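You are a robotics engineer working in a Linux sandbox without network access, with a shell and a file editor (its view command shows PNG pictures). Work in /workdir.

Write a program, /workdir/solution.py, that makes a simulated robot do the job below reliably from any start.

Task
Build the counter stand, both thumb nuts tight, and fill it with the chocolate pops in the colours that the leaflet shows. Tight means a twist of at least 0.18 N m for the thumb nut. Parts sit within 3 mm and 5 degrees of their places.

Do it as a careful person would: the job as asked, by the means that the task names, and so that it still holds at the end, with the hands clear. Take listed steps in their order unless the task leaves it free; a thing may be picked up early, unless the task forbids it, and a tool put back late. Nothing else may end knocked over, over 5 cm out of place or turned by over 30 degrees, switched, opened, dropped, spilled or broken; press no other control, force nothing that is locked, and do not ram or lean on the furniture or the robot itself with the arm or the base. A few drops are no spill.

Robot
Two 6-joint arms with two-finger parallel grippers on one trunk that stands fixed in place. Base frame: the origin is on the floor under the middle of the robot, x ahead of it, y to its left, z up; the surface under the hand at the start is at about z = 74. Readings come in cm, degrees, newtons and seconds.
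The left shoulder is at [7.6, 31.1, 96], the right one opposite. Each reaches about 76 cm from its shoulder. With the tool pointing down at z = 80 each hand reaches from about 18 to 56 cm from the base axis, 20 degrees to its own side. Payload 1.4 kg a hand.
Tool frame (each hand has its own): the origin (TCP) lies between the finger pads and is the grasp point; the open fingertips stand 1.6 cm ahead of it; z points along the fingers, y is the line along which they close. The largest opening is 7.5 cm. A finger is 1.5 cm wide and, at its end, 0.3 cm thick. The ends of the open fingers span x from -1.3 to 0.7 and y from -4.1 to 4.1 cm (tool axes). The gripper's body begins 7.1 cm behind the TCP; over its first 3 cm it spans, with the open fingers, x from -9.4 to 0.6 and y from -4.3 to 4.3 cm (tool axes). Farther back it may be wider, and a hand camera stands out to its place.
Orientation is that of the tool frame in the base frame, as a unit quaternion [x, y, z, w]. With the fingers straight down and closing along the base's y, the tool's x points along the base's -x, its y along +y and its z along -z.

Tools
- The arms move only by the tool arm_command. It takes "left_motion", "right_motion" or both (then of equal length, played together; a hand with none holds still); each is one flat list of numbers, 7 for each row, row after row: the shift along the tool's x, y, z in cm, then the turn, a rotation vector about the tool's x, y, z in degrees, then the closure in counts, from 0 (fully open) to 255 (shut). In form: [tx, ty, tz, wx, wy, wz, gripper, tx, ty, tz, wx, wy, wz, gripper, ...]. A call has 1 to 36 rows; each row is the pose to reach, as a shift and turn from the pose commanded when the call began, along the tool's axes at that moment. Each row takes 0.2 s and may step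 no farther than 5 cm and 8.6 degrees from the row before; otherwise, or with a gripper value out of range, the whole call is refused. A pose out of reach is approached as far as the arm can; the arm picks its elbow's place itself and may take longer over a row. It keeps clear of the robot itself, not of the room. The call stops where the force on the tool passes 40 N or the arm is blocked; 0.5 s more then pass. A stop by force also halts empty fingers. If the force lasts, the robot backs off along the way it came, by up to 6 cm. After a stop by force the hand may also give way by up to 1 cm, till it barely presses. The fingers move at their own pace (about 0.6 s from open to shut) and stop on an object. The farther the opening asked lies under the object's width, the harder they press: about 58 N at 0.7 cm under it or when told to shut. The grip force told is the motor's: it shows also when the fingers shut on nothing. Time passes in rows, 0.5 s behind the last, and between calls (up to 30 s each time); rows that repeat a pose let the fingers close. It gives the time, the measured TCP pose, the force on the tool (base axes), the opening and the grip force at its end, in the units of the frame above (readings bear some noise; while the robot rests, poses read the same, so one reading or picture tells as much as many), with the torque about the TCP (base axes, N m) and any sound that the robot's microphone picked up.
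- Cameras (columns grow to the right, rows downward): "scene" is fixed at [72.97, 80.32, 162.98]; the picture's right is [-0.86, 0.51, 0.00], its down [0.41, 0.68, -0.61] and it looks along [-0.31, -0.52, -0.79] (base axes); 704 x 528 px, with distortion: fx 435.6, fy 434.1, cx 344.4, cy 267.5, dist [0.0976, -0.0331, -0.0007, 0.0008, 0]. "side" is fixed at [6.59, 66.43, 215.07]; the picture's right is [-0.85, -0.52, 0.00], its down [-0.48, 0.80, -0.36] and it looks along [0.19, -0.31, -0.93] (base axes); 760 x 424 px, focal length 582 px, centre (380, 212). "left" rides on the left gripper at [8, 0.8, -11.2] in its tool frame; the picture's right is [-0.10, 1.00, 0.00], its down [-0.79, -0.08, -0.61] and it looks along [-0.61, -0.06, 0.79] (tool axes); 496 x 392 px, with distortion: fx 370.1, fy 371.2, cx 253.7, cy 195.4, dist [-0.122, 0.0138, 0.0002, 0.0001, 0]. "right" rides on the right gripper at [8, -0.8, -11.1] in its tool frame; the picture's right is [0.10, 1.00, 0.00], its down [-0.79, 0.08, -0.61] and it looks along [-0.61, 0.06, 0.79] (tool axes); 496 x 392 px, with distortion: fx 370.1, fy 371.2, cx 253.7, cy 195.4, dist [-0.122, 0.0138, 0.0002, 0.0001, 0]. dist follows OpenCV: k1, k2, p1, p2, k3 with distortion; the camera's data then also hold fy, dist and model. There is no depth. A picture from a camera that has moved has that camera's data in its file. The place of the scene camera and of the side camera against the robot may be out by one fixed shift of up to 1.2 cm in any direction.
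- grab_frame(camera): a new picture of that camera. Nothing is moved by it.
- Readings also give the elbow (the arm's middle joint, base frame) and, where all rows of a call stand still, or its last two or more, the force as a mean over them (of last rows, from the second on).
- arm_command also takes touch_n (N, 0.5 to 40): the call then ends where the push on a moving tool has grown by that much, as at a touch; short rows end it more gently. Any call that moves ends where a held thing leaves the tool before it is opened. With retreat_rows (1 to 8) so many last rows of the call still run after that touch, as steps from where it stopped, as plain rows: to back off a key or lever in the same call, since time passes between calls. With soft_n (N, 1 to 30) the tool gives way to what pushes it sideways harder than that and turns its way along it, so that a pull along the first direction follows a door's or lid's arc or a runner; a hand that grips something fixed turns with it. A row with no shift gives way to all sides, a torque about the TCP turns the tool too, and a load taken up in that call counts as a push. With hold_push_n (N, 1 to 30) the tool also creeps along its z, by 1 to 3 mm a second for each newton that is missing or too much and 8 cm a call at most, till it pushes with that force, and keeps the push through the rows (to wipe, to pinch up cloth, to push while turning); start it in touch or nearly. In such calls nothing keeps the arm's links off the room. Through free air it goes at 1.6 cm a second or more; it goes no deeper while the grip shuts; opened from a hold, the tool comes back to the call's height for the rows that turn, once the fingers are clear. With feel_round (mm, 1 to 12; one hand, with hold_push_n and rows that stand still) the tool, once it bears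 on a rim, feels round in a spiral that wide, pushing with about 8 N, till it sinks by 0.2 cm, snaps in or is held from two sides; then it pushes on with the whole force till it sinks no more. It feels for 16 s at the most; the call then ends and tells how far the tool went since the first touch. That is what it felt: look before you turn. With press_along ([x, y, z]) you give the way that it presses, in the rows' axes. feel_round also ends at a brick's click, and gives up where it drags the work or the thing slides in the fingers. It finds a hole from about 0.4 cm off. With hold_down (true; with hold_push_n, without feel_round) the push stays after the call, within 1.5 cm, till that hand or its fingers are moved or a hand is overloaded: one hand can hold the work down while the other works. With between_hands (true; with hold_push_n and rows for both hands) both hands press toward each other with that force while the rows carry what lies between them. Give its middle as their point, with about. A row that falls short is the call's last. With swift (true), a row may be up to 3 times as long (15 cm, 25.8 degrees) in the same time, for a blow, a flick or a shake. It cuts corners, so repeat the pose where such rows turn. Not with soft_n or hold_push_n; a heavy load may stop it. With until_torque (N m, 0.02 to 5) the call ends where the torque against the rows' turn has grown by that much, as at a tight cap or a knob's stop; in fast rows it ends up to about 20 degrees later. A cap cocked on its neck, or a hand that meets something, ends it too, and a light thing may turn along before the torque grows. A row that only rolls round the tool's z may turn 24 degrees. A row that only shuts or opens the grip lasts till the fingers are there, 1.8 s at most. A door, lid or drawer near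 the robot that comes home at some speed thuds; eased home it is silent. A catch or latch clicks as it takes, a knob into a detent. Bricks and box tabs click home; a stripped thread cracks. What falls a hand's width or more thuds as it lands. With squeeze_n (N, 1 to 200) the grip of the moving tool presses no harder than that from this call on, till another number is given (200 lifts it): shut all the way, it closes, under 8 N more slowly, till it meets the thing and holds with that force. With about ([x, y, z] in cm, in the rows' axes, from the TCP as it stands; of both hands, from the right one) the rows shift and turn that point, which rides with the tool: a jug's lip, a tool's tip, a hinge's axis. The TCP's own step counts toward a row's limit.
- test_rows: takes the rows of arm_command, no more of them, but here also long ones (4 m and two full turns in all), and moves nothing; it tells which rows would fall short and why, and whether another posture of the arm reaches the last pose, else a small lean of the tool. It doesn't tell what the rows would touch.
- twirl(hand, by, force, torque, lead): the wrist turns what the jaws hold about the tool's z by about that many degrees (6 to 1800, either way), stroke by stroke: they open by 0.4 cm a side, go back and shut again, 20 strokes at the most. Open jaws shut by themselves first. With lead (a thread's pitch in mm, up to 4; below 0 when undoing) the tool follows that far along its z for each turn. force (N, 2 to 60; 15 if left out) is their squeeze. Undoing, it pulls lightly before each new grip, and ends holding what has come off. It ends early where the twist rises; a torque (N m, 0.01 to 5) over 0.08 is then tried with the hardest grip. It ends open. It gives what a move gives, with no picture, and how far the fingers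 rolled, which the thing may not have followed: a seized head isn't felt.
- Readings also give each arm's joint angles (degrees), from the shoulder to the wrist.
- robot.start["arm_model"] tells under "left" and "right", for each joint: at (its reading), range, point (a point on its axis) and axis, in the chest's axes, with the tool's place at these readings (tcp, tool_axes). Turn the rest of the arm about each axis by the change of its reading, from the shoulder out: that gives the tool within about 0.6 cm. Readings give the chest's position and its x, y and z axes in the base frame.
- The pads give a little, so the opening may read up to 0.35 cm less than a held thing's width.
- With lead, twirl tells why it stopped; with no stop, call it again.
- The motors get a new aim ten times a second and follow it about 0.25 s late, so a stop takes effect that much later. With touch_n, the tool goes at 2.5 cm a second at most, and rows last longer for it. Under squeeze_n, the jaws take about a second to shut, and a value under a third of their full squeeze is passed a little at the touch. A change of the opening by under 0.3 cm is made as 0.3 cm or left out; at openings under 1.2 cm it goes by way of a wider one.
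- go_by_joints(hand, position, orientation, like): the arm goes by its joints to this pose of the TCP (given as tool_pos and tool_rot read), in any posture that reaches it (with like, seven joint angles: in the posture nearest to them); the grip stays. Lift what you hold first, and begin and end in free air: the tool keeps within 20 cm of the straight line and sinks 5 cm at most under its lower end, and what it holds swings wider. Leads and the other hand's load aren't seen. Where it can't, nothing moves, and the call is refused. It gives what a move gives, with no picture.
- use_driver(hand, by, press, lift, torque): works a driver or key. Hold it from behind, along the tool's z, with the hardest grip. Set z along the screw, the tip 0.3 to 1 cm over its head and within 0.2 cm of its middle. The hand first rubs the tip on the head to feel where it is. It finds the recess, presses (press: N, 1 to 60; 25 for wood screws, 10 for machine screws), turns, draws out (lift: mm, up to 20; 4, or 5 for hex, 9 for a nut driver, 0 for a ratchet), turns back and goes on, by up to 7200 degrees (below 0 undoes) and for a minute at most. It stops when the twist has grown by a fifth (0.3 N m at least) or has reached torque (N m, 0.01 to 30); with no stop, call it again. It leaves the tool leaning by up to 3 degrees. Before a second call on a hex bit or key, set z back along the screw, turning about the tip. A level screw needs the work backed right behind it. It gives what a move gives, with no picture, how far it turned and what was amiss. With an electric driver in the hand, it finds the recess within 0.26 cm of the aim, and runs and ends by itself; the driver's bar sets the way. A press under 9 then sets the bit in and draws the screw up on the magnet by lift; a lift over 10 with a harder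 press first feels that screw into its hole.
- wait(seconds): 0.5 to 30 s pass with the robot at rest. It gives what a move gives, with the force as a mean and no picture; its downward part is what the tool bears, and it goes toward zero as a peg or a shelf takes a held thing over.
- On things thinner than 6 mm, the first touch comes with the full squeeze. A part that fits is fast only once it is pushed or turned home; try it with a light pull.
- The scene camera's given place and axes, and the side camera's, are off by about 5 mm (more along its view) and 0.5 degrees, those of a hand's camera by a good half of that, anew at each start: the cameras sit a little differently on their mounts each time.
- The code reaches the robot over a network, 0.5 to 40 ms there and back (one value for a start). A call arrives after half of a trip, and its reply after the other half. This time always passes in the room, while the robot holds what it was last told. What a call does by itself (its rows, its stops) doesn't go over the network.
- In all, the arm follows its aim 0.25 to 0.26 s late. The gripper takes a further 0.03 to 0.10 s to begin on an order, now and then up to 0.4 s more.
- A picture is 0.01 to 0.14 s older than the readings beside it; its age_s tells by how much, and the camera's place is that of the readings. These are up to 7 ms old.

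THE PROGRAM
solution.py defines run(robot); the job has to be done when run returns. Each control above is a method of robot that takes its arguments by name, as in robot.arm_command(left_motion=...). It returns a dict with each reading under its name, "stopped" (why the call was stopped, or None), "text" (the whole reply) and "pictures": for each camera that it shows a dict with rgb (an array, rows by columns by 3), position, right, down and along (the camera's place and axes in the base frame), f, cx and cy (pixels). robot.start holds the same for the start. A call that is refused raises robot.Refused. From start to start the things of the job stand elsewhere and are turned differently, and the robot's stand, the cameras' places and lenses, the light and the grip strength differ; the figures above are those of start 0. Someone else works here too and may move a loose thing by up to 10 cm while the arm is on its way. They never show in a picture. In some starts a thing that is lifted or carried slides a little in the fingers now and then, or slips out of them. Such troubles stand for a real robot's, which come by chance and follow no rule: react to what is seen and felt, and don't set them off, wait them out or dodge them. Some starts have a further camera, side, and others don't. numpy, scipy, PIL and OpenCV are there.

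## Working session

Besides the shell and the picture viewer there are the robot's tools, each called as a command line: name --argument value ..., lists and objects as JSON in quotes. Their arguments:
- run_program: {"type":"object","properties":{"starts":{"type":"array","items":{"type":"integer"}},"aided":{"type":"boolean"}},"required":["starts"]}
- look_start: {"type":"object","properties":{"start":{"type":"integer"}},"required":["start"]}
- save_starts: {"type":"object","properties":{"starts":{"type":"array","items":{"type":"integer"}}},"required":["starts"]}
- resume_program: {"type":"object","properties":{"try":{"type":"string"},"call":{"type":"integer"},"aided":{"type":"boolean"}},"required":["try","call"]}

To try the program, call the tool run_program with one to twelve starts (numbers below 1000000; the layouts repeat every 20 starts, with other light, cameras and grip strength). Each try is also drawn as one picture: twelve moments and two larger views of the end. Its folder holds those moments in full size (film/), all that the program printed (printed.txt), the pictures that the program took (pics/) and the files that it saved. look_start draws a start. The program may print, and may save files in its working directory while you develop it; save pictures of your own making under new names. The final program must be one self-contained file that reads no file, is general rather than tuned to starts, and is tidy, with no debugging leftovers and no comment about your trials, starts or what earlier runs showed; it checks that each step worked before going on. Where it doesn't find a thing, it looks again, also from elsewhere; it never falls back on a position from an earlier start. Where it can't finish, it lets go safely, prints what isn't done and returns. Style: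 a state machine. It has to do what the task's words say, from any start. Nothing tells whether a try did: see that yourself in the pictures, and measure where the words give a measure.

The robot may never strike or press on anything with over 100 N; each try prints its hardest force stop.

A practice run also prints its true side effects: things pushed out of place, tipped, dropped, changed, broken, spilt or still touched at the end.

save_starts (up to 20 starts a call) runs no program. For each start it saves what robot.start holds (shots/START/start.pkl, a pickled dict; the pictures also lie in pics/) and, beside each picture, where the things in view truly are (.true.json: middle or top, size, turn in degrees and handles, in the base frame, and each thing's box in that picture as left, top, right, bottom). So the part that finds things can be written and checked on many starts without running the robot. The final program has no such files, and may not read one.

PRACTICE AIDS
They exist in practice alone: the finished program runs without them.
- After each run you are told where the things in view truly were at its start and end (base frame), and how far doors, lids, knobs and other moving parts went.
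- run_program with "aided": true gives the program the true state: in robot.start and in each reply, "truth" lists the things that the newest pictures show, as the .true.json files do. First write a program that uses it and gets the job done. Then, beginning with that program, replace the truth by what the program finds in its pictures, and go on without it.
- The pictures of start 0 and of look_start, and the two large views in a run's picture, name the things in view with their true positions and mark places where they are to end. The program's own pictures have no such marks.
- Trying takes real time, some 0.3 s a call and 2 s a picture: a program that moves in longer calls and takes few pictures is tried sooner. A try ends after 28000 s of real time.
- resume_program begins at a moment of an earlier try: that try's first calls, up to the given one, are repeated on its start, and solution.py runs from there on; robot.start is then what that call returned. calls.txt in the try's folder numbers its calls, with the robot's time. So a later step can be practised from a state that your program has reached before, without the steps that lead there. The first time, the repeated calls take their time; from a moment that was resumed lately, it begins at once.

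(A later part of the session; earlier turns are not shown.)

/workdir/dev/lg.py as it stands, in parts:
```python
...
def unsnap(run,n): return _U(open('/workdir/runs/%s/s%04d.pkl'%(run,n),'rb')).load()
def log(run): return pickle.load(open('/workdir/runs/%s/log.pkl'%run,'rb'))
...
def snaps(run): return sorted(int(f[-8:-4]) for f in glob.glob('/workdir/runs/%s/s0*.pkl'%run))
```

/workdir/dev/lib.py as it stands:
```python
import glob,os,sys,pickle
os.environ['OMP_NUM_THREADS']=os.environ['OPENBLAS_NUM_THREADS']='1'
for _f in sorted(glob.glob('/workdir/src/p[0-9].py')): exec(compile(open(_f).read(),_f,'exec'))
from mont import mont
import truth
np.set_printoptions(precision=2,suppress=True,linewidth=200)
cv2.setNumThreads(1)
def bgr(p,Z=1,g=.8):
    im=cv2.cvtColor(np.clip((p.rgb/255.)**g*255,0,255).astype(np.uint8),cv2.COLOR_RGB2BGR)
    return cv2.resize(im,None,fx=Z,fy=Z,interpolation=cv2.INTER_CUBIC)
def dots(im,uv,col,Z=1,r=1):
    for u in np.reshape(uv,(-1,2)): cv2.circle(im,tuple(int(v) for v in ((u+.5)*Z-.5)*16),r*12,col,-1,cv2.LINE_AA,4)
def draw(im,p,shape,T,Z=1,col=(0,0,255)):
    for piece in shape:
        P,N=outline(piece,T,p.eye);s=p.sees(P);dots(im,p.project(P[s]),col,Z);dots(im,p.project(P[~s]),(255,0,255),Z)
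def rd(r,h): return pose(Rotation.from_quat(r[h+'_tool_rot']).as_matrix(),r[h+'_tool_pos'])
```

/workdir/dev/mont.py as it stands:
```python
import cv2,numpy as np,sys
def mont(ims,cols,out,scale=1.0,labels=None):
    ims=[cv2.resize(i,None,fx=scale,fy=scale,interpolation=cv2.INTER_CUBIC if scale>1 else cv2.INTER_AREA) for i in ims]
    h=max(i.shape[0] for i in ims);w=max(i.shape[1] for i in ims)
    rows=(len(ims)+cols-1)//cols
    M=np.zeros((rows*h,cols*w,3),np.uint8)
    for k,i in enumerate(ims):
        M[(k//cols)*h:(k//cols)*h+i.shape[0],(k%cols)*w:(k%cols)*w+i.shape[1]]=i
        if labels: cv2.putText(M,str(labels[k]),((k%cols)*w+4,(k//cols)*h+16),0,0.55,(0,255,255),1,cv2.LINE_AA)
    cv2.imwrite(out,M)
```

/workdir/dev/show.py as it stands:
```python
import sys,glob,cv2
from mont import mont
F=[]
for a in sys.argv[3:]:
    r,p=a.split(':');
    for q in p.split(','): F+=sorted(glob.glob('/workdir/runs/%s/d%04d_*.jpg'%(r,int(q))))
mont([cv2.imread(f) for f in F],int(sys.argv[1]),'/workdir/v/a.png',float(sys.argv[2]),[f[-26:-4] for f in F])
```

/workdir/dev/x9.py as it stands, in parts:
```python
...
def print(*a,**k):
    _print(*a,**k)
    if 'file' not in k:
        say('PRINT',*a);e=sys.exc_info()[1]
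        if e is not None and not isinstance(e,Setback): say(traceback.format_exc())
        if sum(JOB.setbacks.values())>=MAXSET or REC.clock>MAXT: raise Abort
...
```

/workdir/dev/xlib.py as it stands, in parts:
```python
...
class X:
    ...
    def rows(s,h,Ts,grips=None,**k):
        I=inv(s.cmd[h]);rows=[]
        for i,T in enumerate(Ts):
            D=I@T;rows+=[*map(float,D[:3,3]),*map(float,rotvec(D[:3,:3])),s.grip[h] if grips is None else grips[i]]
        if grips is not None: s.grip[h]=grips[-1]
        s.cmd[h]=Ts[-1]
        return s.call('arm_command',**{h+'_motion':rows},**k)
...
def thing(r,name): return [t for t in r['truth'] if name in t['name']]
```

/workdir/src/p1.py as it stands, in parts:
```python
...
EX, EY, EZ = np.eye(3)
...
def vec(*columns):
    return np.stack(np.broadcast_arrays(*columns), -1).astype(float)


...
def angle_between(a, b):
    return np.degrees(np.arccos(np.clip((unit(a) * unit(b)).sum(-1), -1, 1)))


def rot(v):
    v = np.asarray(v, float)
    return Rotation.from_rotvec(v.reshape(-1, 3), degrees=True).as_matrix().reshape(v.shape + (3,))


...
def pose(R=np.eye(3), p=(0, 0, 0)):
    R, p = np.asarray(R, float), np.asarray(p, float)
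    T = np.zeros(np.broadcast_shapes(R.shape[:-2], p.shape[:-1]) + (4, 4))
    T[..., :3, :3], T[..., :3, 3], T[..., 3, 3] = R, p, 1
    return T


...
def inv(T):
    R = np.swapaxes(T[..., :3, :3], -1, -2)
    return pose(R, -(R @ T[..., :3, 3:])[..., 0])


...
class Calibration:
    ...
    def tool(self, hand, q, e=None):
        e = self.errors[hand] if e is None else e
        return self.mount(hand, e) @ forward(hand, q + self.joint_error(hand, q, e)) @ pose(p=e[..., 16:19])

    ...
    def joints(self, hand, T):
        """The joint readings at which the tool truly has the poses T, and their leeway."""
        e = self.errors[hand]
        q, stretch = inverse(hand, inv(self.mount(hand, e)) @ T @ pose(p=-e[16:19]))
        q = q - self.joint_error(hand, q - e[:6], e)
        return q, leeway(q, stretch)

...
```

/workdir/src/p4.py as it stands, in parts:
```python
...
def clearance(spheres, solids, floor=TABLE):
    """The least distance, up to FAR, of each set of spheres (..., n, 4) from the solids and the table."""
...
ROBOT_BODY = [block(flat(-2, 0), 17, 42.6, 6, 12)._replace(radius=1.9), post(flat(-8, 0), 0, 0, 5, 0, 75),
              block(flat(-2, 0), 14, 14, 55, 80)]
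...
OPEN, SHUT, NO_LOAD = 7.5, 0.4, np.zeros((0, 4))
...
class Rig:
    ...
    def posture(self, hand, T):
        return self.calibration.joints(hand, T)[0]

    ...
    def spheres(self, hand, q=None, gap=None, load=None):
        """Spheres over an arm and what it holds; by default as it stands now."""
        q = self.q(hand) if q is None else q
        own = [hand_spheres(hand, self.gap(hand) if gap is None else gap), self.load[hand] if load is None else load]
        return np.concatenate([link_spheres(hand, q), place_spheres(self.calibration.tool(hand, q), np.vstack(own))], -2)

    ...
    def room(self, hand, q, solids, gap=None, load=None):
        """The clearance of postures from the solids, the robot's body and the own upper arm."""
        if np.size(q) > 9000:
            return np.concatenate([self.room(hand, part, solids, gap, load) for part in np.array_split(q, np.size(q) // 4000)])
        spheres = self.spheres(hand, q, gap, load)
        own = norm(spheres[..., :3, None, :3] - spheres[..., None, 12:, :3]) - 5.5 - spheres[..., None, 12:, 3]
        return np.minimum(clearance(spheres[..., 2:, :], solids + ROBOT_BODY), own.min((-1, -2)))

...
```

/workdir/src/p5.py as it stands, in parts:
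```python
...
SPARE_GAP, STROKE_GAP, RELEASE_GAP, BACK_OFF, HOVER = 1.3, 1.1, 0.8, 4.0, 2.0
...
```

```bash
cd /workdir/runs; ls | tail -14; cd 024_start163; awk -F'[[ ]' '$2>=955 && $2<=1000' dbg.txt | grep -v ' cam ' | cut -c1-260; ls d09[6-9]*; echo; awk -F'[[ ]' '$2>=262 && $2<=300' dbg.txt | grep -v ' cam ' | cut -c1-260
```

```text
022_start158
023_start156
024_start160
024_start161
024_start162
024_start163
024_start166
024_start169
024_start171
024_start172
024_start176
024_start177
024_start178
024_start179
[955 1590s]   slide left aim-now [ 0.59  0.05  0.05 -0.05  0.01 -0.18] at [37.8  39.86 86.2 ] F [ 0. -1.  1.]
[956 1591s]   slide left aim-now [ 0.64  0.22 -0.03 -0.11 -0.03 -0.12] at [37.88 39.89 85.89] F [-0.  0.  1.]
[957 1592s]   slide left aim-now [ 0.8   0.2  -0.12 -0.05 -0.02 -0.04] at [37.79 39.83 85.56] F [ 1.  0. -0.]
[958 1593s]   slide left aim-now [ 0.48 -0.03  0.07 -0.02  0.06 -0.05] at [37.77 39.76 85.32] F [-0. -0.  0.]
[959 1594s]   slide left aim-now [ 0.46  0.1  -0.13  0.02  0.02 -0.14] at [37.79 39.82 85.16] F [ 0. -0.  0.]
[960 1594s]   slide left aim-now [ 0.7  -0.22 -0.32  0.04 -0.01 -0.03] at [37.79 39.85 84.76] F [-1. -1.  1.]
[961 1595s]   slide left aim-now [ 0.72 -0.26 -0.19  0.02  0.11 -0.1 ] at [37.85 39.72 84.4 ] F [-1. -2.  0.]
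[962 1596s]   slide left aim-now [ 0.71 -0.15 -0.3   0.07  0.07 -0.  ] at [37.79 39.82 84.06] F [1. 0. 0.]
[963 1597s]   slide left aim-now [ 0.78 -0.33 -0.43  0.1   0.04 -0.1 ] at [37.79 39.85 83.91] F [-1. -1.  1.]
[964 1598s]   slide left aim-now [ 0.85 -0.43 -0.34  0.08  0.08 -0.33] at [37.84 39.79 83.89] F [-1. -1.  1.]
[965 1599s]   slide left aim-now [ 1.36 -0.43 -0.51  0.04  0.11 -0.56] at [37.88 39.79 83.86] F [-1. -1.  2.]
[965 1599s] LOWER milk 0.06 mouth 1.80 [ 0.55 -0.06 -0.16 -0.05  0.03 -0.06] [-4.15 10.74  6.72] 0.6 TRUE (array([-4.19, 10.83,  6.7 ]), 1, 23.0)
[968 1600s]  refit milk [-0.12  0.47 -0.   -0.01 -0.03  0.02] 0.68
[968 1600s]  MEAS [-4.11 10.74  6.71] 1.1 TRUE (array([-4.19, 10.83,  6.7 ]), 1, 23.0)
[969 1608s]  WATCH True
[971 1609s]  refit milk [1.04 0.07 0.29 0.   0.08 0.04] 0.68
[971 1609s]  MEAS [-4.11 10.83  6.76] 0.2 TRUE (array([-4.19, 10.83,  6.7 ]), 1, 23.0)
[971 1609s] INSOCK True
[972 1611s]   slide left aim-now [ 0.71  0.03 -0.16 -0.03 -0.01 -0.17] at [37.98 39.82 83.86] F [0. 0. 2.]
[973 1612s]   gap left (np.float64(3.8),) 3.81 0.10
[974 1614s]   slide left aim-now [ 0.78  0.22 -0.36 -0.13  0.07 -0.13] at [36.4  42.29 85.45] F [ 0.  0. -1.]
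[977 1615s]  refit milk [-0.92  2.25 -0.    0.28  0.09  0.12] 0.71
[977 1615s] SEEN milk [0.28 0.09 0.12] tilt 2.4 0.71 True TRUE (array([-4.09, 10.83,  6.7 ]), 3, 24.0)
[977 1615s] STATE pick ('milk', -4.2, -5.4)
[977 1615s] PLAN milk [58.99 34.4  75.56] left 47.30 relay w 3.00 tilt 21 21
[978 1622s]   gap left (np.float64(4.3), 3) 4.30 0.10
[983 1638s]  refit milk [ 0.79  2.62 -1.38 -0.09  0.22 -0.12] 0.42
[985 1641s]   slide left aim-now [-0.02 -0.05  0.29  0.01 -0.06  0.07] at [58.7  34.84 76.02] F [-2.  0.  0.]
[986 1643s]   gap left (0, 5) 2.97 7.20
[987 1645s]   slide left aim-now [ 0.18 -0.52 -0.02  0.13  0.05  0.76] at [58.55 34.69 78.03] F [ 1. -1.  0.]
[989 1646s]  refit milk [-1.65 -2.64  1.03 -0.06  0.06  0.28] 0.53
[989 1646s]  MEAS [13.62  7.02  3.52] 80.5 TRUE (array([13.88,  6.94,  3.3 ]), 81, 77.0)
[989 1646s] STATE set_down ('milk', -4.2, -5.4)
[989 1646s] PRINT set_down: the milk cannot be set down from this grip
[989 1646s] STATE recover ('milk', -4.2, -5.4)
[990 1648s]   slide left aim-now [ 0.   -0.25  0.1  -0.05  0.05  0.4 ] at [58.6  34.63 81.68] F [ 0. -0. -0.]
[994 1660s] STATE put_aside ('milk', -4.2, -5.4)
[994 1660s] STATE set_down ('milk', -4.2, -5.4)
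[994 1660s] PRINT set_down: the milk cannot be set down from this grip
[994 1660s] STATE recover ('milk', -4.2, -5.4)
[997 1664s] STATE put_aside ('milk', -4.2, -5.4)
[997 1664s] STATE set_down ('milk', -4.2, -5.4)
[997 1664s] PRINT set_down: the milk cannot be set down from this grip
[997 1664s] STATE recover ('milk', -4.2, -5.4)
[1000 1668s] STATE put_aside ('milk', -4.2, -5.4)
[1000 1668s] STATE set_down ('milk', -4.2, -5.4)
[1000 1668s] PRINT set_down: the milk cannot be set down from this grip
[1000 1668s] STATE recover ('milk', -4.2, -5.4)
d0968_left.jpg
d0968_right.jpg
d0971_left.jpg
d0971_right.jpg
d0977_left.jpg
d0977_right.jpg
d0983_left.jpg
d0989_left.jpg

[262 407s]   slide left aim-now [ 0.01  0.03  0.03  0.07 -0.06  0.17] at [46.14 15.82 89.63] F [ 0.  1. -1.]
[265 408s]  refit pillar [ 2.34 -9.31 -0.43 -0.42 -0.1   0.16] 0.47
[265 408s]  MEAS [  3.84 -12.55  14.27] 9.6 TRUE (array([  4.61, -12.22,  13.9 ]), 12, -17.0)
[267 408s]  refit pillar [-0.58 -1.21 -0.4  -0.06  0.03  0.02] 0.47
[267 408s]  MEAS [  3.8  -12.57  14.29] 10.5 TRUE (array([  4.61, -12.22,  13.9 ]), 12, -17.0)
[269 408s]  refit pillar [-0.96 -0.37 -0.42 -0.02  0.05  0.  ] 0.44
[269 408s]  refit pillar [-1.65 -0.44 -0.97 -0.02  0.08  0.  ] 0.47
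[269 408s]  MEAS [  3.8  -12.56  14.3 ] 10.5 TRUE (array([  4.61, -12.22,  13.9 ]), 12, -17.0)
[271 408s]  refit pillar [-0.93 -0.44 -0.42 -0.02  0.05 -0.  ] 0.46
[271 408s]  MEAS [  3.8  -12.57  14.29] 10.6 TRUE (array([  4.61, -12.22,  13.9 ]), 12, -17.0)
[272 411s]   slide left aim-now [-0.2   0.97  0.    0.    0.19 -0.56] at [46.69 15.9  89.18] F [-0.  0.  0.]
[273 412s]   slide left aim-now [-0.03  0.79  0.01 -0.13  0.2  -0.62] at [46.81 16.   88.48] F [-4.  1. -1.]
[274 413s]   slide left aim-now [-0.02  1.13  0.02 -0.24  0.22 -0.74] at [46.85 16.03 88.22] F [-0. -0.  0.]
[275 414s]   slide left aim-now [ 0.11  0.94 -0.1  -0.18  0.26 -0.7 ] at [46.69 16.02 87.92] F [-0. -0.  0.]
[276 415s]   slide left aim-now [ 0.2   0.93 -0.17 -0.21  0.28 -0.8 ] at [46.72 16.05 87.77] F [-0.  1.  0.]
[277 416s]   slide left aim-now [ 0.19  0.9  -0.25 -0.26  0.19 -0.79] at [46.76 16.16 87.52] F [ 1.  1. -0.]
[278 417s]   slide left aim-now [ 0.18  0.99 -0.21 -0.32  0.18 -0.76] at [46.78 16.12 87.23] F [ 0. -1. -0.]
[279 418s]   slide left aim-now [ 0.18  1.03 -0.22 -0.36  0.15 -0.83] at [46.77 16.14 86.99] F [1. 0. 0.]
[280 419s]   slide left aim-now [ 0.4   1.23 -0.31 -0.39  0.12 -1.01] at [46.75 16.14 86.7 ] F [ 1. -1.  2.]
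[281 420s]   slide left aim-now [ 0.59  1.36 -0.12 -0.41  0.23 -1.58] at [46.73 16.   86.57] F [ 0. -1.  5.]
[281 420s] LOWER pillar 6.68 mouth 7.20 [ 0.28  0.36  0.15 -0.04  0.09 -6.68] [  4.17 -12.46  11.37] 0.5 TRUE (array([  4.91, -12.22,  11.2 ]), 22, -17.0)
[282 422s]   slide left aim-now [ 0.45  1.   -0.27 -0.07  0.17 -1.57] at [46.78 16.06 86.57] F [-2.  1.  4.]
[283 424s]   slide left aim-now [ 0.88  2.25 -0.18 -0.81  0.34 -1.57] at [46.67 16.01 86.56] F [ 1. -1.  5.]
[284 427s]   slide left aim-now [ 0.41  1.11 -0.16 -0.01  0.05 -1.52] at [46.73 15.95 86.51] F [-1.  1.  4.]
[285 430s]   slide left aim-now [ 1.    2.39 -0.38 -0.81  0.55 -1.55] at [46.68 16.16 86.54] F [-0. -1.  2.]
[286 432s]   slide left aim-now [ 0.41  1.1  -0.16 -0.15 -0.09 -1.54] at [46.71 15.87 86.53] F [-2.  2.  3.]
[287 435s]   slide left aim-now [ 1.25  2.22 -0.15 -0.63  0.76 -1.53] at [46.71 16.25 86.52] F [-0. -2.  4.]
[288 437s]   slide left aim-now [ 0.04  1.73 -0.17 -0.43 -0.21 -1.54] at [46.66 15.84 86.53] F [-2.  1.  4.]
[289 439s]   slide left aim-now [ 1.25  1.63 -0.05 -0.34  0.92 -1.53] at [46.77 16.24 86.52] F [-1. -2.  4.]
[290 441s]   slide left aim-now [ 0.01  2.44 -0.26 -0.8  -0.12 -1.56] at [46.59 15.81 86.55] F [-0. -0.  3.]
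[291 443s]   slide left aim-now [ 1.23  1.14  0.05  0.02  0.85 -1.53] at [46.82 16.23 86.52] F [-2. -1.  4.]
[291 443s] RUB False [  4.25 -12.24  11.32] 0.9 TRUE (array([  4.81, -12.22,  10.8 ]), 21, -17.0)
[292 445s]   slide left aim-now [ 0.07 -0.14 -0.13 -0.06  0.03 -0.11] at [46.75 16.06 89.6 ] F [-2.  1. -1.]
[292 445s] PRINT put: the pillar did not go in
[292 445s] STATE recover ('pillar', 4.2, -12.5)
[293 447s]   slide left aim-now [ 0.05  0.25  0.13 -0.05  0.1  -0.26] at [46.8  15.96 93.86] F [-2.  1. -2.]
[297 457s] STATE put ('pillar', 4.2, -12.5)
[300 474s]  WATCH True
```

```bash
cd /workdir/dev; python show.py 2 1.0 024_start163:983,989; cat > tmp.py <<'E'
from lg import *
run='024_start163';L=log(run);print(snaps(run)[-12:])
j0=unsnap(run,977);j=unsnap(run,989);j.rig.reply=L[989][2]
h=j.hands.hold
np.set_printoptions(precision=2,suppress=True)
print('plan grip\n',j0.plan.grip,'\nheld\n',h.grip,'\nthing',j0.thing.pose,'\nrest',j.resting.pose)
pl=j.resting
targets=pl.pose@pose(rot(vec(0,0,pl.spins)))
tools=targets@inv(h.grip)
q,m=j.rig.calibration.joints(h.hand,tools)
solids=j.scene.solids()
for s,t,mm,qq in zip(pl.spins,tools,m,q):
    print(s,'margin %.1f'%mm,'tilt %.0f'%angle_between(t[:3,2],-EZ),'y_z %.2f'%t[2,1],'room %.2f'%j.rig.room(h.hand,qq,solids,h.width+RELEASE_GAP,NO_LOAD))
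E
python tmp.py
```

```text
[802, 813, 842, 852, 886, 896, 931, 944, 977, 989, 994, 997]
plan grip
 [[ 0.26 -0.38 -0.89 -0.  ]
 [ 0.76 -0.48  0.43  0.  ]
 [-0.59 -0.79  0.16  0.7 ]
 [ 0.    0.    0.    1.  ]] 
held
 [[ 0.29 -0.38 -0.88 -0.12]
 [ 0.76 -0.48  0.45  0.01]
 [-0.59 -0.8   0.15  0.13]
 [ 0.    0.    0.    1.  ]] 
thing [[ 0.14 -0.26  0.96 58.99]
 [ 0.88 -0.41 -0.24 34.4 ]
 [ 0.46  0.87  0.17 75.56]
 [ 0.    0.    0.    1.  ]] 
rest [[-0.87  0.39  0.32 54.38]
 [ 0.21 -0.29  0.93 15.88]
 [ 0.45  0.88  0.17 75.5 ]
 [ 0.    0.    0.    1.  ]]
0.0 margin 42.6 tilt 21 y_z 0.00 room -0.13
10.0 margin 1.9 tilt 19 y_z 0.16 room -0.41
20.0 margin -40.3 tilt 21 y_z 0.31 room -0.85
30.0 margin -80.3 tilt 28 y_z 0.45 room -1.35
40.0 margin -117.5 tilt 36 y_z 0.59 room -2.09
50.0 margin -151.3 tilt 45 y_z 0.70 room -1.59
60.0 margin -181.2 tilt 54 y_z 0.80 room -2.11
70.0 margin -206.8 tilt 63 y_z 0.88 room -3.06
80.0 margin -227.8 tilt 73 y_z 0.93 room -3.23
90.0 margin -244.0 tilt 83 y_z 0.96 room -3.30
100.0 margin -255.3 tilt 92 y_z 0.95 room -3.46
110.0 margin -261.5 tilt 102 y_z 0.93 room -4.77
120.0 margin -262.7 tilt 112 y_z 0.87 room -4.15
130.0 margin -258.7 tilt 122 y_z 0.80 room -5.33
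140.0 margin -249.7 tilt 132 y_z 0.70 room -7.78
150.0 margin -235.8 tilt 141 y_z 0.58 room -10.11
160.0 margin -217.0 tilt 151 y_z 0.45 room -12.30
170.0 margin -193.8 tilt 161 y_z 0.30 room -14.33
180.0 margin -166.2 tilt 171 y_z 0.15 room -16.17
190.0 margin -134.7 tilt 178 y_z -0.00 room -17.80
200.0 margin -99.6 tilt 169 y_z -0.15 room -19.21
210.0 margin -61.4 tilt 159 y_z -0.30 room -20.35
220.0 margin -35.4 tilt 149 y_z -0.43 room -21.19
230.0 margin -44.5 tilt 140 y_z -0.55 room -19.84
240.0 margin -47.0 tilt 130 y_z -0.65 room -16.62
250.0 margin -44.9 tilt 120 y_z -0.72 room -12.97
260.0 margin -39.8 tilt 110 y_z -0.77 room -9.77
270.0 margin -31.7 tilt 100 y_z -0.80 room -8.17
280.0 margin -20.3 tilt 91 y_z -0.80 room -6.38
290.0 margin -5.5 tilt 81 y_z -0.77 room -4.45
300.0 margin 12.3 tilt 71 y_z -0.72 room -3.69
310.0 margin 31.9 tilt 62 y_z -0.64 room -3.02
320.0 margin 52.2 tilt 52 y_z -0.54 room -1.80
330.0 margin 59.9 tilt 43 y_z -0.43 room -1.96
340.0 margin 58.3 tilt 34 y_z -0.29 room -1.52
350.0 margin 56.5 tilt 27 y_z -0.15 room -0.41
```

View /workdir/v/a.png

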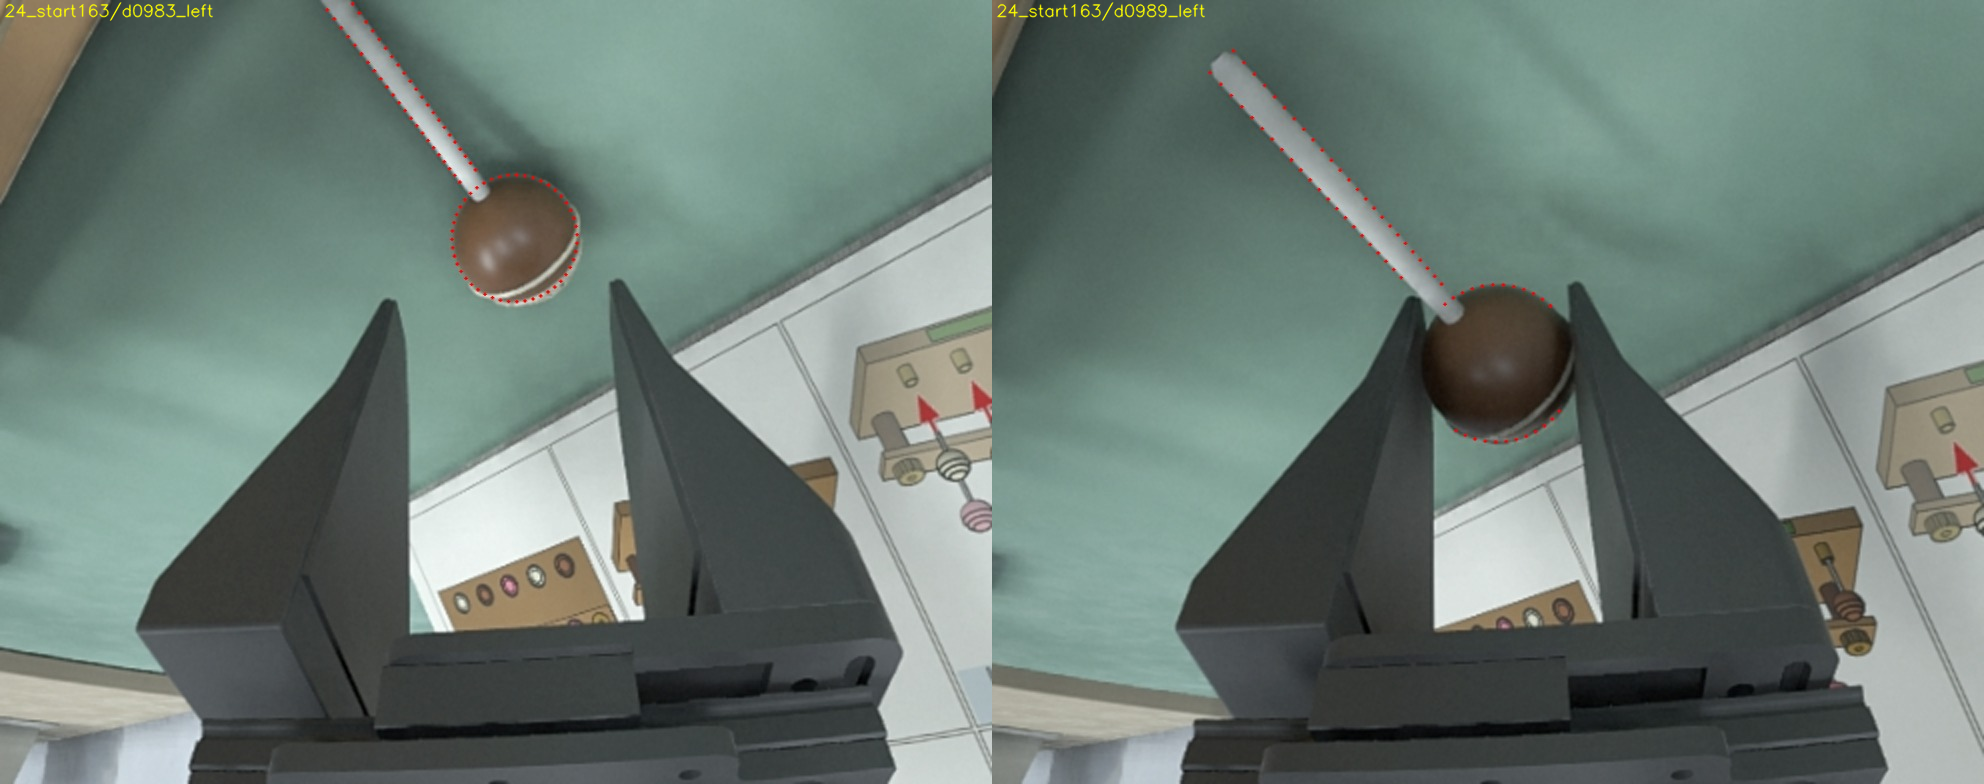

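```bash
cd /workdir/runs/024_start172; awk -F'[[ ]' '($2>=622 && $2<=642) || ($2>=735 && $2<=750)' dbg.txt | grep -v ' cam ' | cut -c1-230; ls d06[23]* d074*; cd ../024_start162;  awk -F'[[ ]' '($2>=1010 && $2<=1028) || ($2>=1110 && $2<=1125)' dbg.txt | grep -v ' cam ' | cut -c1-230
```

```text
[622 1056s]   slide right aim-now [-0.77  0.58  0.36 -0.16 -0.1  -0.74] at [54.11 21.65 89.68] F [ 2.  1. -0.]
[622 1056s] LOWER ruby 0.04 mouth 1.80 [-0.42  0.42  0.1  -0.12 -0.   -0.04] [ 4.35 -8.1  12.7 ] 0.6 TRUE (array([ 4.25, -8.16, 12.7 ]), 0, 146.0)
[625 1057s]  refit ruby [-0.55  0.58 -0.26 -0.01  0.07  0.09] 0.61
[625 1057s]  MEAS [ 4.23 -7.99 12.76] 0.3 TRUE (array([ 4.25, -8.16, 12.6 ]), 0, 146.0)
[625 1057s] INSOCK True
[626 1058s]   slide right aim-now [ 0.07 -0.    0.14 -0.01 -0.01 -0.19] at [53.99 21.75 89.68] F [-0. -1.  0.]
[627 1059s]   gap right (np.float64(3.8),) 3.78 0.10
[628 1062s]   slide right aim-now [ 0.25 -0.11  0.06  0.08 -0.1   0.45] at [52.06 19.2  90.29] F [ 1.  2. -0.]
[631 1063s]  refit ruby [ 2.22 -3.58  0.   -0.43 -0.25  0.08] 0.70
[631 1063s] SEEN ruby [-0.47 -0.16  0.08] tilt 4.2 0.70 True TRUE (array([ 3.92, -8.31, 12.6 ]), 5, 145.0)
[631 1063s] STATE pick ('white', 4.2, -2.7)
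[631 1063s] PLAN white [25.38 -2.55 75.61] left 33.31  w 3.00 tilt 52 35
[632 1066s]   gap left (np.float64(4.3), 3) 4.30 0.10
[635 1075s]  refit white [ 0.29 -0.33  5.69 -0.32  0.34 -0.01] 0.72
[636 1076s] SHORT ["h, approached as far as the arm can: row 5 (row 5: the arm would meet the robot's body; short by 0.4 cm and 0.0 degrees)"]
[636 1076s] PRINT pick: the fingers were held up on their way to the white
[636 1076s] STATE recover ('white', 4.2, -2.7)
[637 1077s] SHORT ["h, approached as far as the arm can: row 2 (row 2: the arm would meet the robot's body; short by 0.4 cm and 0.0 degrees)"]
[637 1077s]   slide left aim-now [-0.06  0.01 -0.18 -0.01 -0.02 10.52] at [23.55  0.98 78.24] F [-0.  0.  0.]
[638 1080s]   slide right aim-now [ 0.26 -0.17  0.13 -0.01 -0.12  0.55] at [49.64 16.26 90.75] F [-1. -1. -1.]
[639 1081s]   slide left aim-now [ 0.01  0.01 -0.   -0.    0.01 10.49] at [23.54  0.99 78.24] F [ 1. -1.  0.]
[640 1084s]   gap left (0.4, 3) 0.40 0.00
[641 1087s]   gap right (0.4, 3) 0.32 0.00
[641 1087s] NOROUTE left [-59.01  18.7   69.38 -55.47  -5.77   5.32] [-56.9  -19.03  39.57  58.53  54.55  99.81] [-9.18  4.  ]
[735 1244s]  refit white [ 0.98 -2.7   0.34  0.18 -0.03 -0.02] 0.69
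[735 1244s]  MEAS [ 4.34 -2.84 12.62] 2.1 TRUE (array([ 4.25, -2.98, 12.6 ]), 1, 3.0)
[735 1244s] INSOCK True
[736 1246s]   slide left aim-now [ 0.62  0.01  0.07 -0.1  -0.04 -0.24] at [53.4  28.32 89.87] F [ 0. -0.  0.]
[737 1246s]   gap left (np.float64(3.8),) 3.76 0.10
[738 1249s]   slide left aim-now [ 0.07 -0.02  0.08  0.01  0.09 -0.13] at [52.36 30.97 91.71] F [-2. -2.  0.]
[741 1250s]  refit white [ 2.93 -5.09 -0.01 -0.3  -0.33 -0.1 ] 0.71
[741 1250s] SEEN white [-0.35 -0.28 -0.1 ] tilt 5.9 0.71 True TRUE (array([ 3.95, -2.93, 12.6 ]), 4, 4.0)
[741 1250s] STATE pick ('milk', 4.2, 2.7)
[741 1250s] PLAN milk [55.05 58.93 75.24] left 28.42  w 3.00 tilt 35 48
[742 1252s]   gap left (np.float64(4.3), 3) 4.24 0.10
[745 1259s]  refit milk [-0.13 -0.08 -0.48  0.26 -0.08  0.17] 0.34
[746 1261s] PRINT pick: the fingers were held up on their way to the milk
[746 1261s] STATE recover ('milk', 4.2, 2.7)
[747 1263s]   slide left aim-now [ 0.12 -0.48 -0.07  0.03  0.11  0.83] at [52.77 61.13 80.61] F [ 0.  0. -0.]
[748 1265s]   slide right aim-now [ 0.58 -0.56 -0.01 -0.01  0.11  0.7 ] at [50.61 12.4  92.18] F [-0.  1. -0.]
[749 1269s]   gap left (0.4, 3) 0.40 0.00
d0625_left.jpg
d0625_right.jpg
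d0631_left.jpg
d0631_right.jpg
d0635_left.jpg
d0741_left.jpg
d0741_right.jpg
d0745_left.jpg
[1010 1632s]  refit milk [ 1.89  0.43 -0.    0.07 -0.24  0.1 ] 0.72
[1010 1632s] SEEN milk [ 0.08 -0.24  0.1 ] tilt 1.9 0.72 True TRUE (array([-4.1 , -5.57,  6.7 ]), 2, -3.0)
[1010 1632s] STATE pick ('ruby', -4.2, 0.0)
[1010 1632s] PLAN ruby [56.18 -6.52 75.65] right 39.03 relay w 0.44 tilt 14 13
[1011 1638s]   gap right (np.float64(1.74), 3) 1.76 0.10
[1014 1644s]  refit ruby [-0.39  0.72  8.82 -0.84  0.27  0.15] 0.67
[1017 1648s]  refit ruby [-0.2   1.28  8.54 -0.66 -0.1   0.41] 0.84
[1020 1656s]   slide right aim-now [-0.11 -0.01 -0.1  -0.17  0.12 -0.02] at [50.2  -5.29 76.4 ] F [-0.  0. -0.]
[1021 1657s]   slide right aim-now [ 0.02 -0.13 -0.05  0.01  0.11  0.18] at [50.07 -5.31 76.2 ] F [ 0.  0. -1.]
[1022 1658s]   slide right aim-now [-0.03  0.03  0.28  0.02 -0.01  0.09] at [50.02 -5.2  76.23] F [ 0. -0.  0.]
[1023 1660s]   gap right (0, 30) 0.31 30.90
[1024 1662s]   slide right aim-now [ 0.09 -0.7   0.26  0.28  0.13  0.67] at [49.7  -5.37 79.55] F [-0. -0.  0.]
[1026 1663s]  refit ruby [0. 0. 0. 0. 0. 0.] 0.00
[1026 1663s]  refit ruby [0. 0. 0. 0. 0. 0.] 0.00
[1026 1663s]  MEAS [  1.49 -26.06   4.85] 81.1 TRUE (array([  1.36, -26.08,   4.3 ]), 81, 52.0)
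[1026 1663s] STATE set_down ('ruby', -4.2, 0.0)
[1026 1663s] PRINT set_down: the ruby cannot be set down from this grip
[1026 1663s] STATE recover ('ruby', -4.2, 0.0)
[1027 1665s]   slide left aim-now [-0.16 -0.23 -0.04 -0.03  0.18  0.3 ] at [45.05 19.61 88.61] F [ 0. -0. -1.]
[1028 1667s]   slide right aim-now [-0.08 -0.34  0.22  0.05 -0.06  0.24] at [49.63 -5.26 83.3 ] F [ 1.  1. -0.]
[1117 1801s] STOCK [('white', [35.8, 44.3, 75.3], 0.75), ('milk', [59.6, 45.2, 75.3], 0.66), ('ruby', [55.4, -6.3, 75.7], 0.68)] 2769 [] ppsnnrwmrwmrwm
[1117 1801s] STATE pick ('ruby', -4.2, 0.0)
[1117 1801s] PLAN ruby [55.45 -6.28 75.66] right 43.88 relay w 3.00 tilt 11 17
[1118 1823s]   gap right (np.float64(4.3), 3) 4.22 0.10
[1122 1833s]  refit ruby [-0.18 -0.83 -0.49  0.12 -0.18  0.34] 0.63
[1123 1834s] PRINT pick: the fingers were held up on their way to the ruby
[1123 1834s] STATE recover ('ruby', -4.2, 0.0)
[1124 1837s]   slide right aim-now [ 0.64 -0.55 -0.19  0.19 -0.01  0.84] at [55.29 -6.36 81.6 ] F [-4. -2.  0.]
[1125 1840s]   gap right (0.4, 3) 0.40 0.10
```

```bash
cd /workdir/dev; cat > tmp.py <<'E'
from lg import *
np.set_printoptions(precision=2,suppress=True,linewidth=200)
for run,s,n in (('024_start172',741,746),('024_start162',1117,1123),('024_start172',631,636)):
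    L=log(run);j=unsnap(run,s);h=j.plan.hand
    print(run,n,h)
    for k in range(n-4,n+2):
        if L[k][0]=='arm_command':
            j.rig.reply=L[k][2];rows=np.array(L[k][1][h+'_motion']).reshape(-1,7)
            print(k,len(rows),'last',rows[-1],'tool',j.rig.tool(h)[:3,3],'q',j.rig.q(h),'F',L[k][2][h+'_wrist_force'],L[k][2]['stopped'])
        else: print(k,L[k][0])
    T=j.thing.pose@inv(j.plan.grip);print('planned',T[:3,3],'z',T[:3,2],'q',*j.rig.calibration.joints(h,T),'room',j.rig.room(h,j.rig.posture(h,T),j.scene.solids(j.thing),4.3))
    j.rig.reply=L[n][2]
    S=j.rig.spheres(h);d=clearance(S[:,None],ROBOT_BODY,0);k=np.argsort(d)[:4];print('body',k,d[k],S[k])
E
python tmp.py; sed -n 1,60p ../src/p1.py | head -5; grep -n "def joints" -A22 ../src/p1.py
```

```text
024_start172 746 left
742 1 last [  0.   0.   0.   0.   0.   0. 110.] tool [52.38 30.95 91.71] q [ 21.35  49.44 -17.11  54.76 -60.18 -43.79] F [0.3, -0.5, -0.2] None
743 27 last [-24.31   8.57 -18.92 -40.19 -19.93 105.89 110.  ] tool [52.89 60.22 81.22] q [ 39.12  64.02 -43.92  51.37 -33.46  67.54] F [0.0, -0.3, 0.4] None
744 wait
745 grab_frame
746 7 last [  1.1   -0.38   5.46  -0.1    0.19   0.47 110.  ] tool [54.87 60.17 78.2 ] q [ 37.58  68.15 -44.83  45.02 -32.45  64.93] F [-3.8, 0.0, 5.2] None
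747 8 last [ -0.68   1.24  -6.03  -1.93  -0.24  -0.1  110.  ] tool [52.77 61.13 80.61] q [ 39.74  63.88 -42.2   48.45 -32.79  67.38] F [0.4, 0.0, -0.2] None
planned [54.7  59.13 75.99] z [ 0.5  -0.29 -0.82] q [ 36.84  69.49 -42.65  43.02 -32.43  64.91] 19.741969787700853 room 0.3520304204608493
body [0 1 2 3] [3.3 4.  4.  4. ] [[  7.58  31.22  96.     4.8 ]
 [ 13.47  35.75  98.98   4.8 ]
 [ 19.35  40.28 101.95   4.8 ]
 [ 25.24  44.81 104.93   4.8 ]]
024_start162 1123 right
1119 36 last [  2.8   -7.48  18.98  -7.19 -35.41 138.75 110.  ] tool [54.86 -6.51 80.79] q [ 32.3   59.27 -32.8   53.34  -4.74 -94.12] F [1.3, 0.2, 0.4] None
1120 1 last [ -0.15  -0.13   0.17  -0.23   0.05  -1.9  110.  ] tool [54.85 -6.24 80.67] q [ 32.57  59.53 -32.99  53.36  -4.87 -95.4 ] F [-0.8, -0.7, -0.7] None
1121 wait
1122 grab_frame
1123 6 last [  0.1    0.36   4.02  -0.5    0.4   -0.05 110.  ] tool [55.48 -6.37 78.43] q [ 32.4   62.87 -34.02  51.18  -5.85 -96.01] F [-4.7, -1.5, 5.2] None
1124 8 last [  0.6   -1.    -5.63   0.2    0.74  -0.41 110.  ] tool [55.29 -6.36 81.6 ] q [ 32.56  61.09 -37.98  57.73  -6.09 -96.08] F [-3.9, -1.8, 0.1] None
planned [55.32 -6.27 76.35] z [ 0.18 -0.   -0.98] q [ 32.35  64.63 -32.79  48.41  -5.05 -96.1 ] 21.89783687299625 room -0.3543973778612828
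body [0 1 2 3] [3.3 4.  4.  4. ] [[  7.69 -28.93  96.     4.8 ]
 [ 13.7  -25.11  99.65   4.8 ]
 [ 19.71 -21.3  103.3    4.8 ]
 [ 25.72 -17.48 106.94   4.8 ]]
024_start172 636 left
632 1 last [  0.   0.   0.   0.   0.   0. 110.] tool [ 38.94  33.09 104.3 ] q [ 29.41   7.12   5.44  65.07 -44.13 -31.2 ] F [-0.3, -0.2, 0.0] None
633 33 last [ 31.81  14.57  27.9   24.76   7.14 118.79 110.  ] tool [24.27  0.8  78.57] q [-55.25  18.75  67.9  -53.92 -12.86  10.87] F [0.0, -0.1, 1.2] None
634 wait
635 grab_frame
636 11 last [  0.74  -0.56   3.53  -4.19   0.46  -3.88 110.  ] tool [23.55  0.96 78.26] q [-58.74  18.81  69.15 -55.27  -6.26   5.62] F [0.7, 0.3, -0.9] None
637 29 last [ -9.32   0.41  -9.48   0.5    0.1    0.59 110.  ] tool [23.55  0.98 78.24] q [-58.81  18.85  69.16 -55.26  -6.03   5.49] F [-0.3, 0.3, 0.0] None
planned [25.19 -2.03 76.04] z [ 0.27 -0.74 -0.62] q [-57.2   29.4   60.73 -57.2  -11.38   9.66] 24.26947985902492 room 0.3716608903504879
body [92 80 91 76] [-0.39 -0.33  0.31  0.35] [[18.11 14.68 78.87  1.8 ]
 [17.97  5.13 83.74  1.4 ]
 [18.11 12.65 81.3   0.9 ]
 [18.65  3.67 85.78  1.4 ]]
"""Builds the chocolate pop stand and fills it as its leaflet shows.

Lengths are in cm and angles in degrees. A pose is a 4 x 4 matrix in the robot's base frame; a
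twist is a rotation vector followed by a shift. The job itself is the state machine in class Job.
"""
233:    def joints(self, hand, T):
234-        """The joint readings at which the tool truly has the poses T, and their leeway."""
235-        e = self.errors[hand]
236-        q, stretch = inverse(hand, inv(self.mount(hand, e)) @ T @ pose(p=-e[16:19]))
237-        q = q - self.joint_error(hand, q - e[:6], e)
238-        return q, leeway(q, stretch)
239-
240-    def camera_doubt(self, hand, q):
241-        """Covariance of the twist by which the camera may be off against the stand."""
242-        camera = self.camera(hand, q)
243-        J = twist_to(camera, self.camera(hand, q, self.errors[hand] + 1e-3 * np.eye(25))).T / 1e-3
244-        doubt = J @ self.doubt[hand] @ J.T + self.SCATTER
245-        if self.places:
246-            J = twist_to(camera, flat(*(self.places[-1] + 1e-3 * np.eye(3)).T) @ inv(self.stand) @ camera).T / 1e-3
247-            doubt += J @ self.place_doubt @ J.T
248-        return doubt
249-
250-    def add_sight(self, hand, q, camera, weight):
251-        """Takes in a measured camera pose with its information matrix."""
252-        weight = weight @ np.linalg.inv(np.eye(6) + self.SCATTER @ weight)
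253-        self.sights.append(self.Sight(hand, q, inv(self.stand) @ camera, weight, len(self.places) - 1))
254-        self.solve()
255-
```

```bash
cd /workdir/dev; python show.py 3 0.66 024_start172:745,635 024_start162:1014,1017,1026,1122; cd ../runs/024_start162; grep -E "PLAN|PRINT|STOCK" dbg.txt | awk -F'[[ ]' '$2>=1000' | cut -c1-200
```

```text
[1010 1632s] PLAN ruby [56.18 -6.52 75.65] right 39.03 relay w 0.44 tilt 14 13
[1026 1663s] PRINT set_down: the ruby cannot be set down from this grip
[1049 1699s] PLAN ruby [56.12 -6.53 75.79] left 42.27 relay w 3.00 tilt 49 36
[1052 1714s] PRINT pick: no free way for the left arm
[1117 1801s] STOCK [('white', [35.8, 44.3, 75.3], 0.75), ('milk', [59.6, 45.2, 75.3], 0.66), ('ruby', [55.4, -6.3, 75.7], 0.68)] 2769 [] ppsnnrwmrwmrwm
[1117 1801s] PLAN ruby [55.45 -6.28 75.66] right 43.88 relay w 3.00 tilt 11 17
[1123 1834s] PRINT pick: the fingers were held up on their way to the ruby
[1170 1896s] STOCK [('white', [35.7, 44.2, 75.5], 0.72), ('milk', [59.3, 45.0, 75.4], 0.55), ('ruby', [55.4, -6.4, 75.6], 0.75)] 2701 [] ppsnnrwmrwmrwm
[1170 1896s] PLAN ruby [55.38 -6.37 75.56] right 39.09 relay w 0.44 tilt 42 42
[1197 1949s] PLAN ruby [ 37.42 -40.22  75.85] right 35.40  w 3.00 tilt 35 49
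[1238 2000s] PLAN white [35.65 44.2  75.51] left 33.24  w 3.00 tilt 35 52
[1282 2064s] PLAN milk [59.27 45.04 75.37] left 20.51  w 3.00 tilt 31 66
[1337 2150s] PRINT The stand is built and filled.
```

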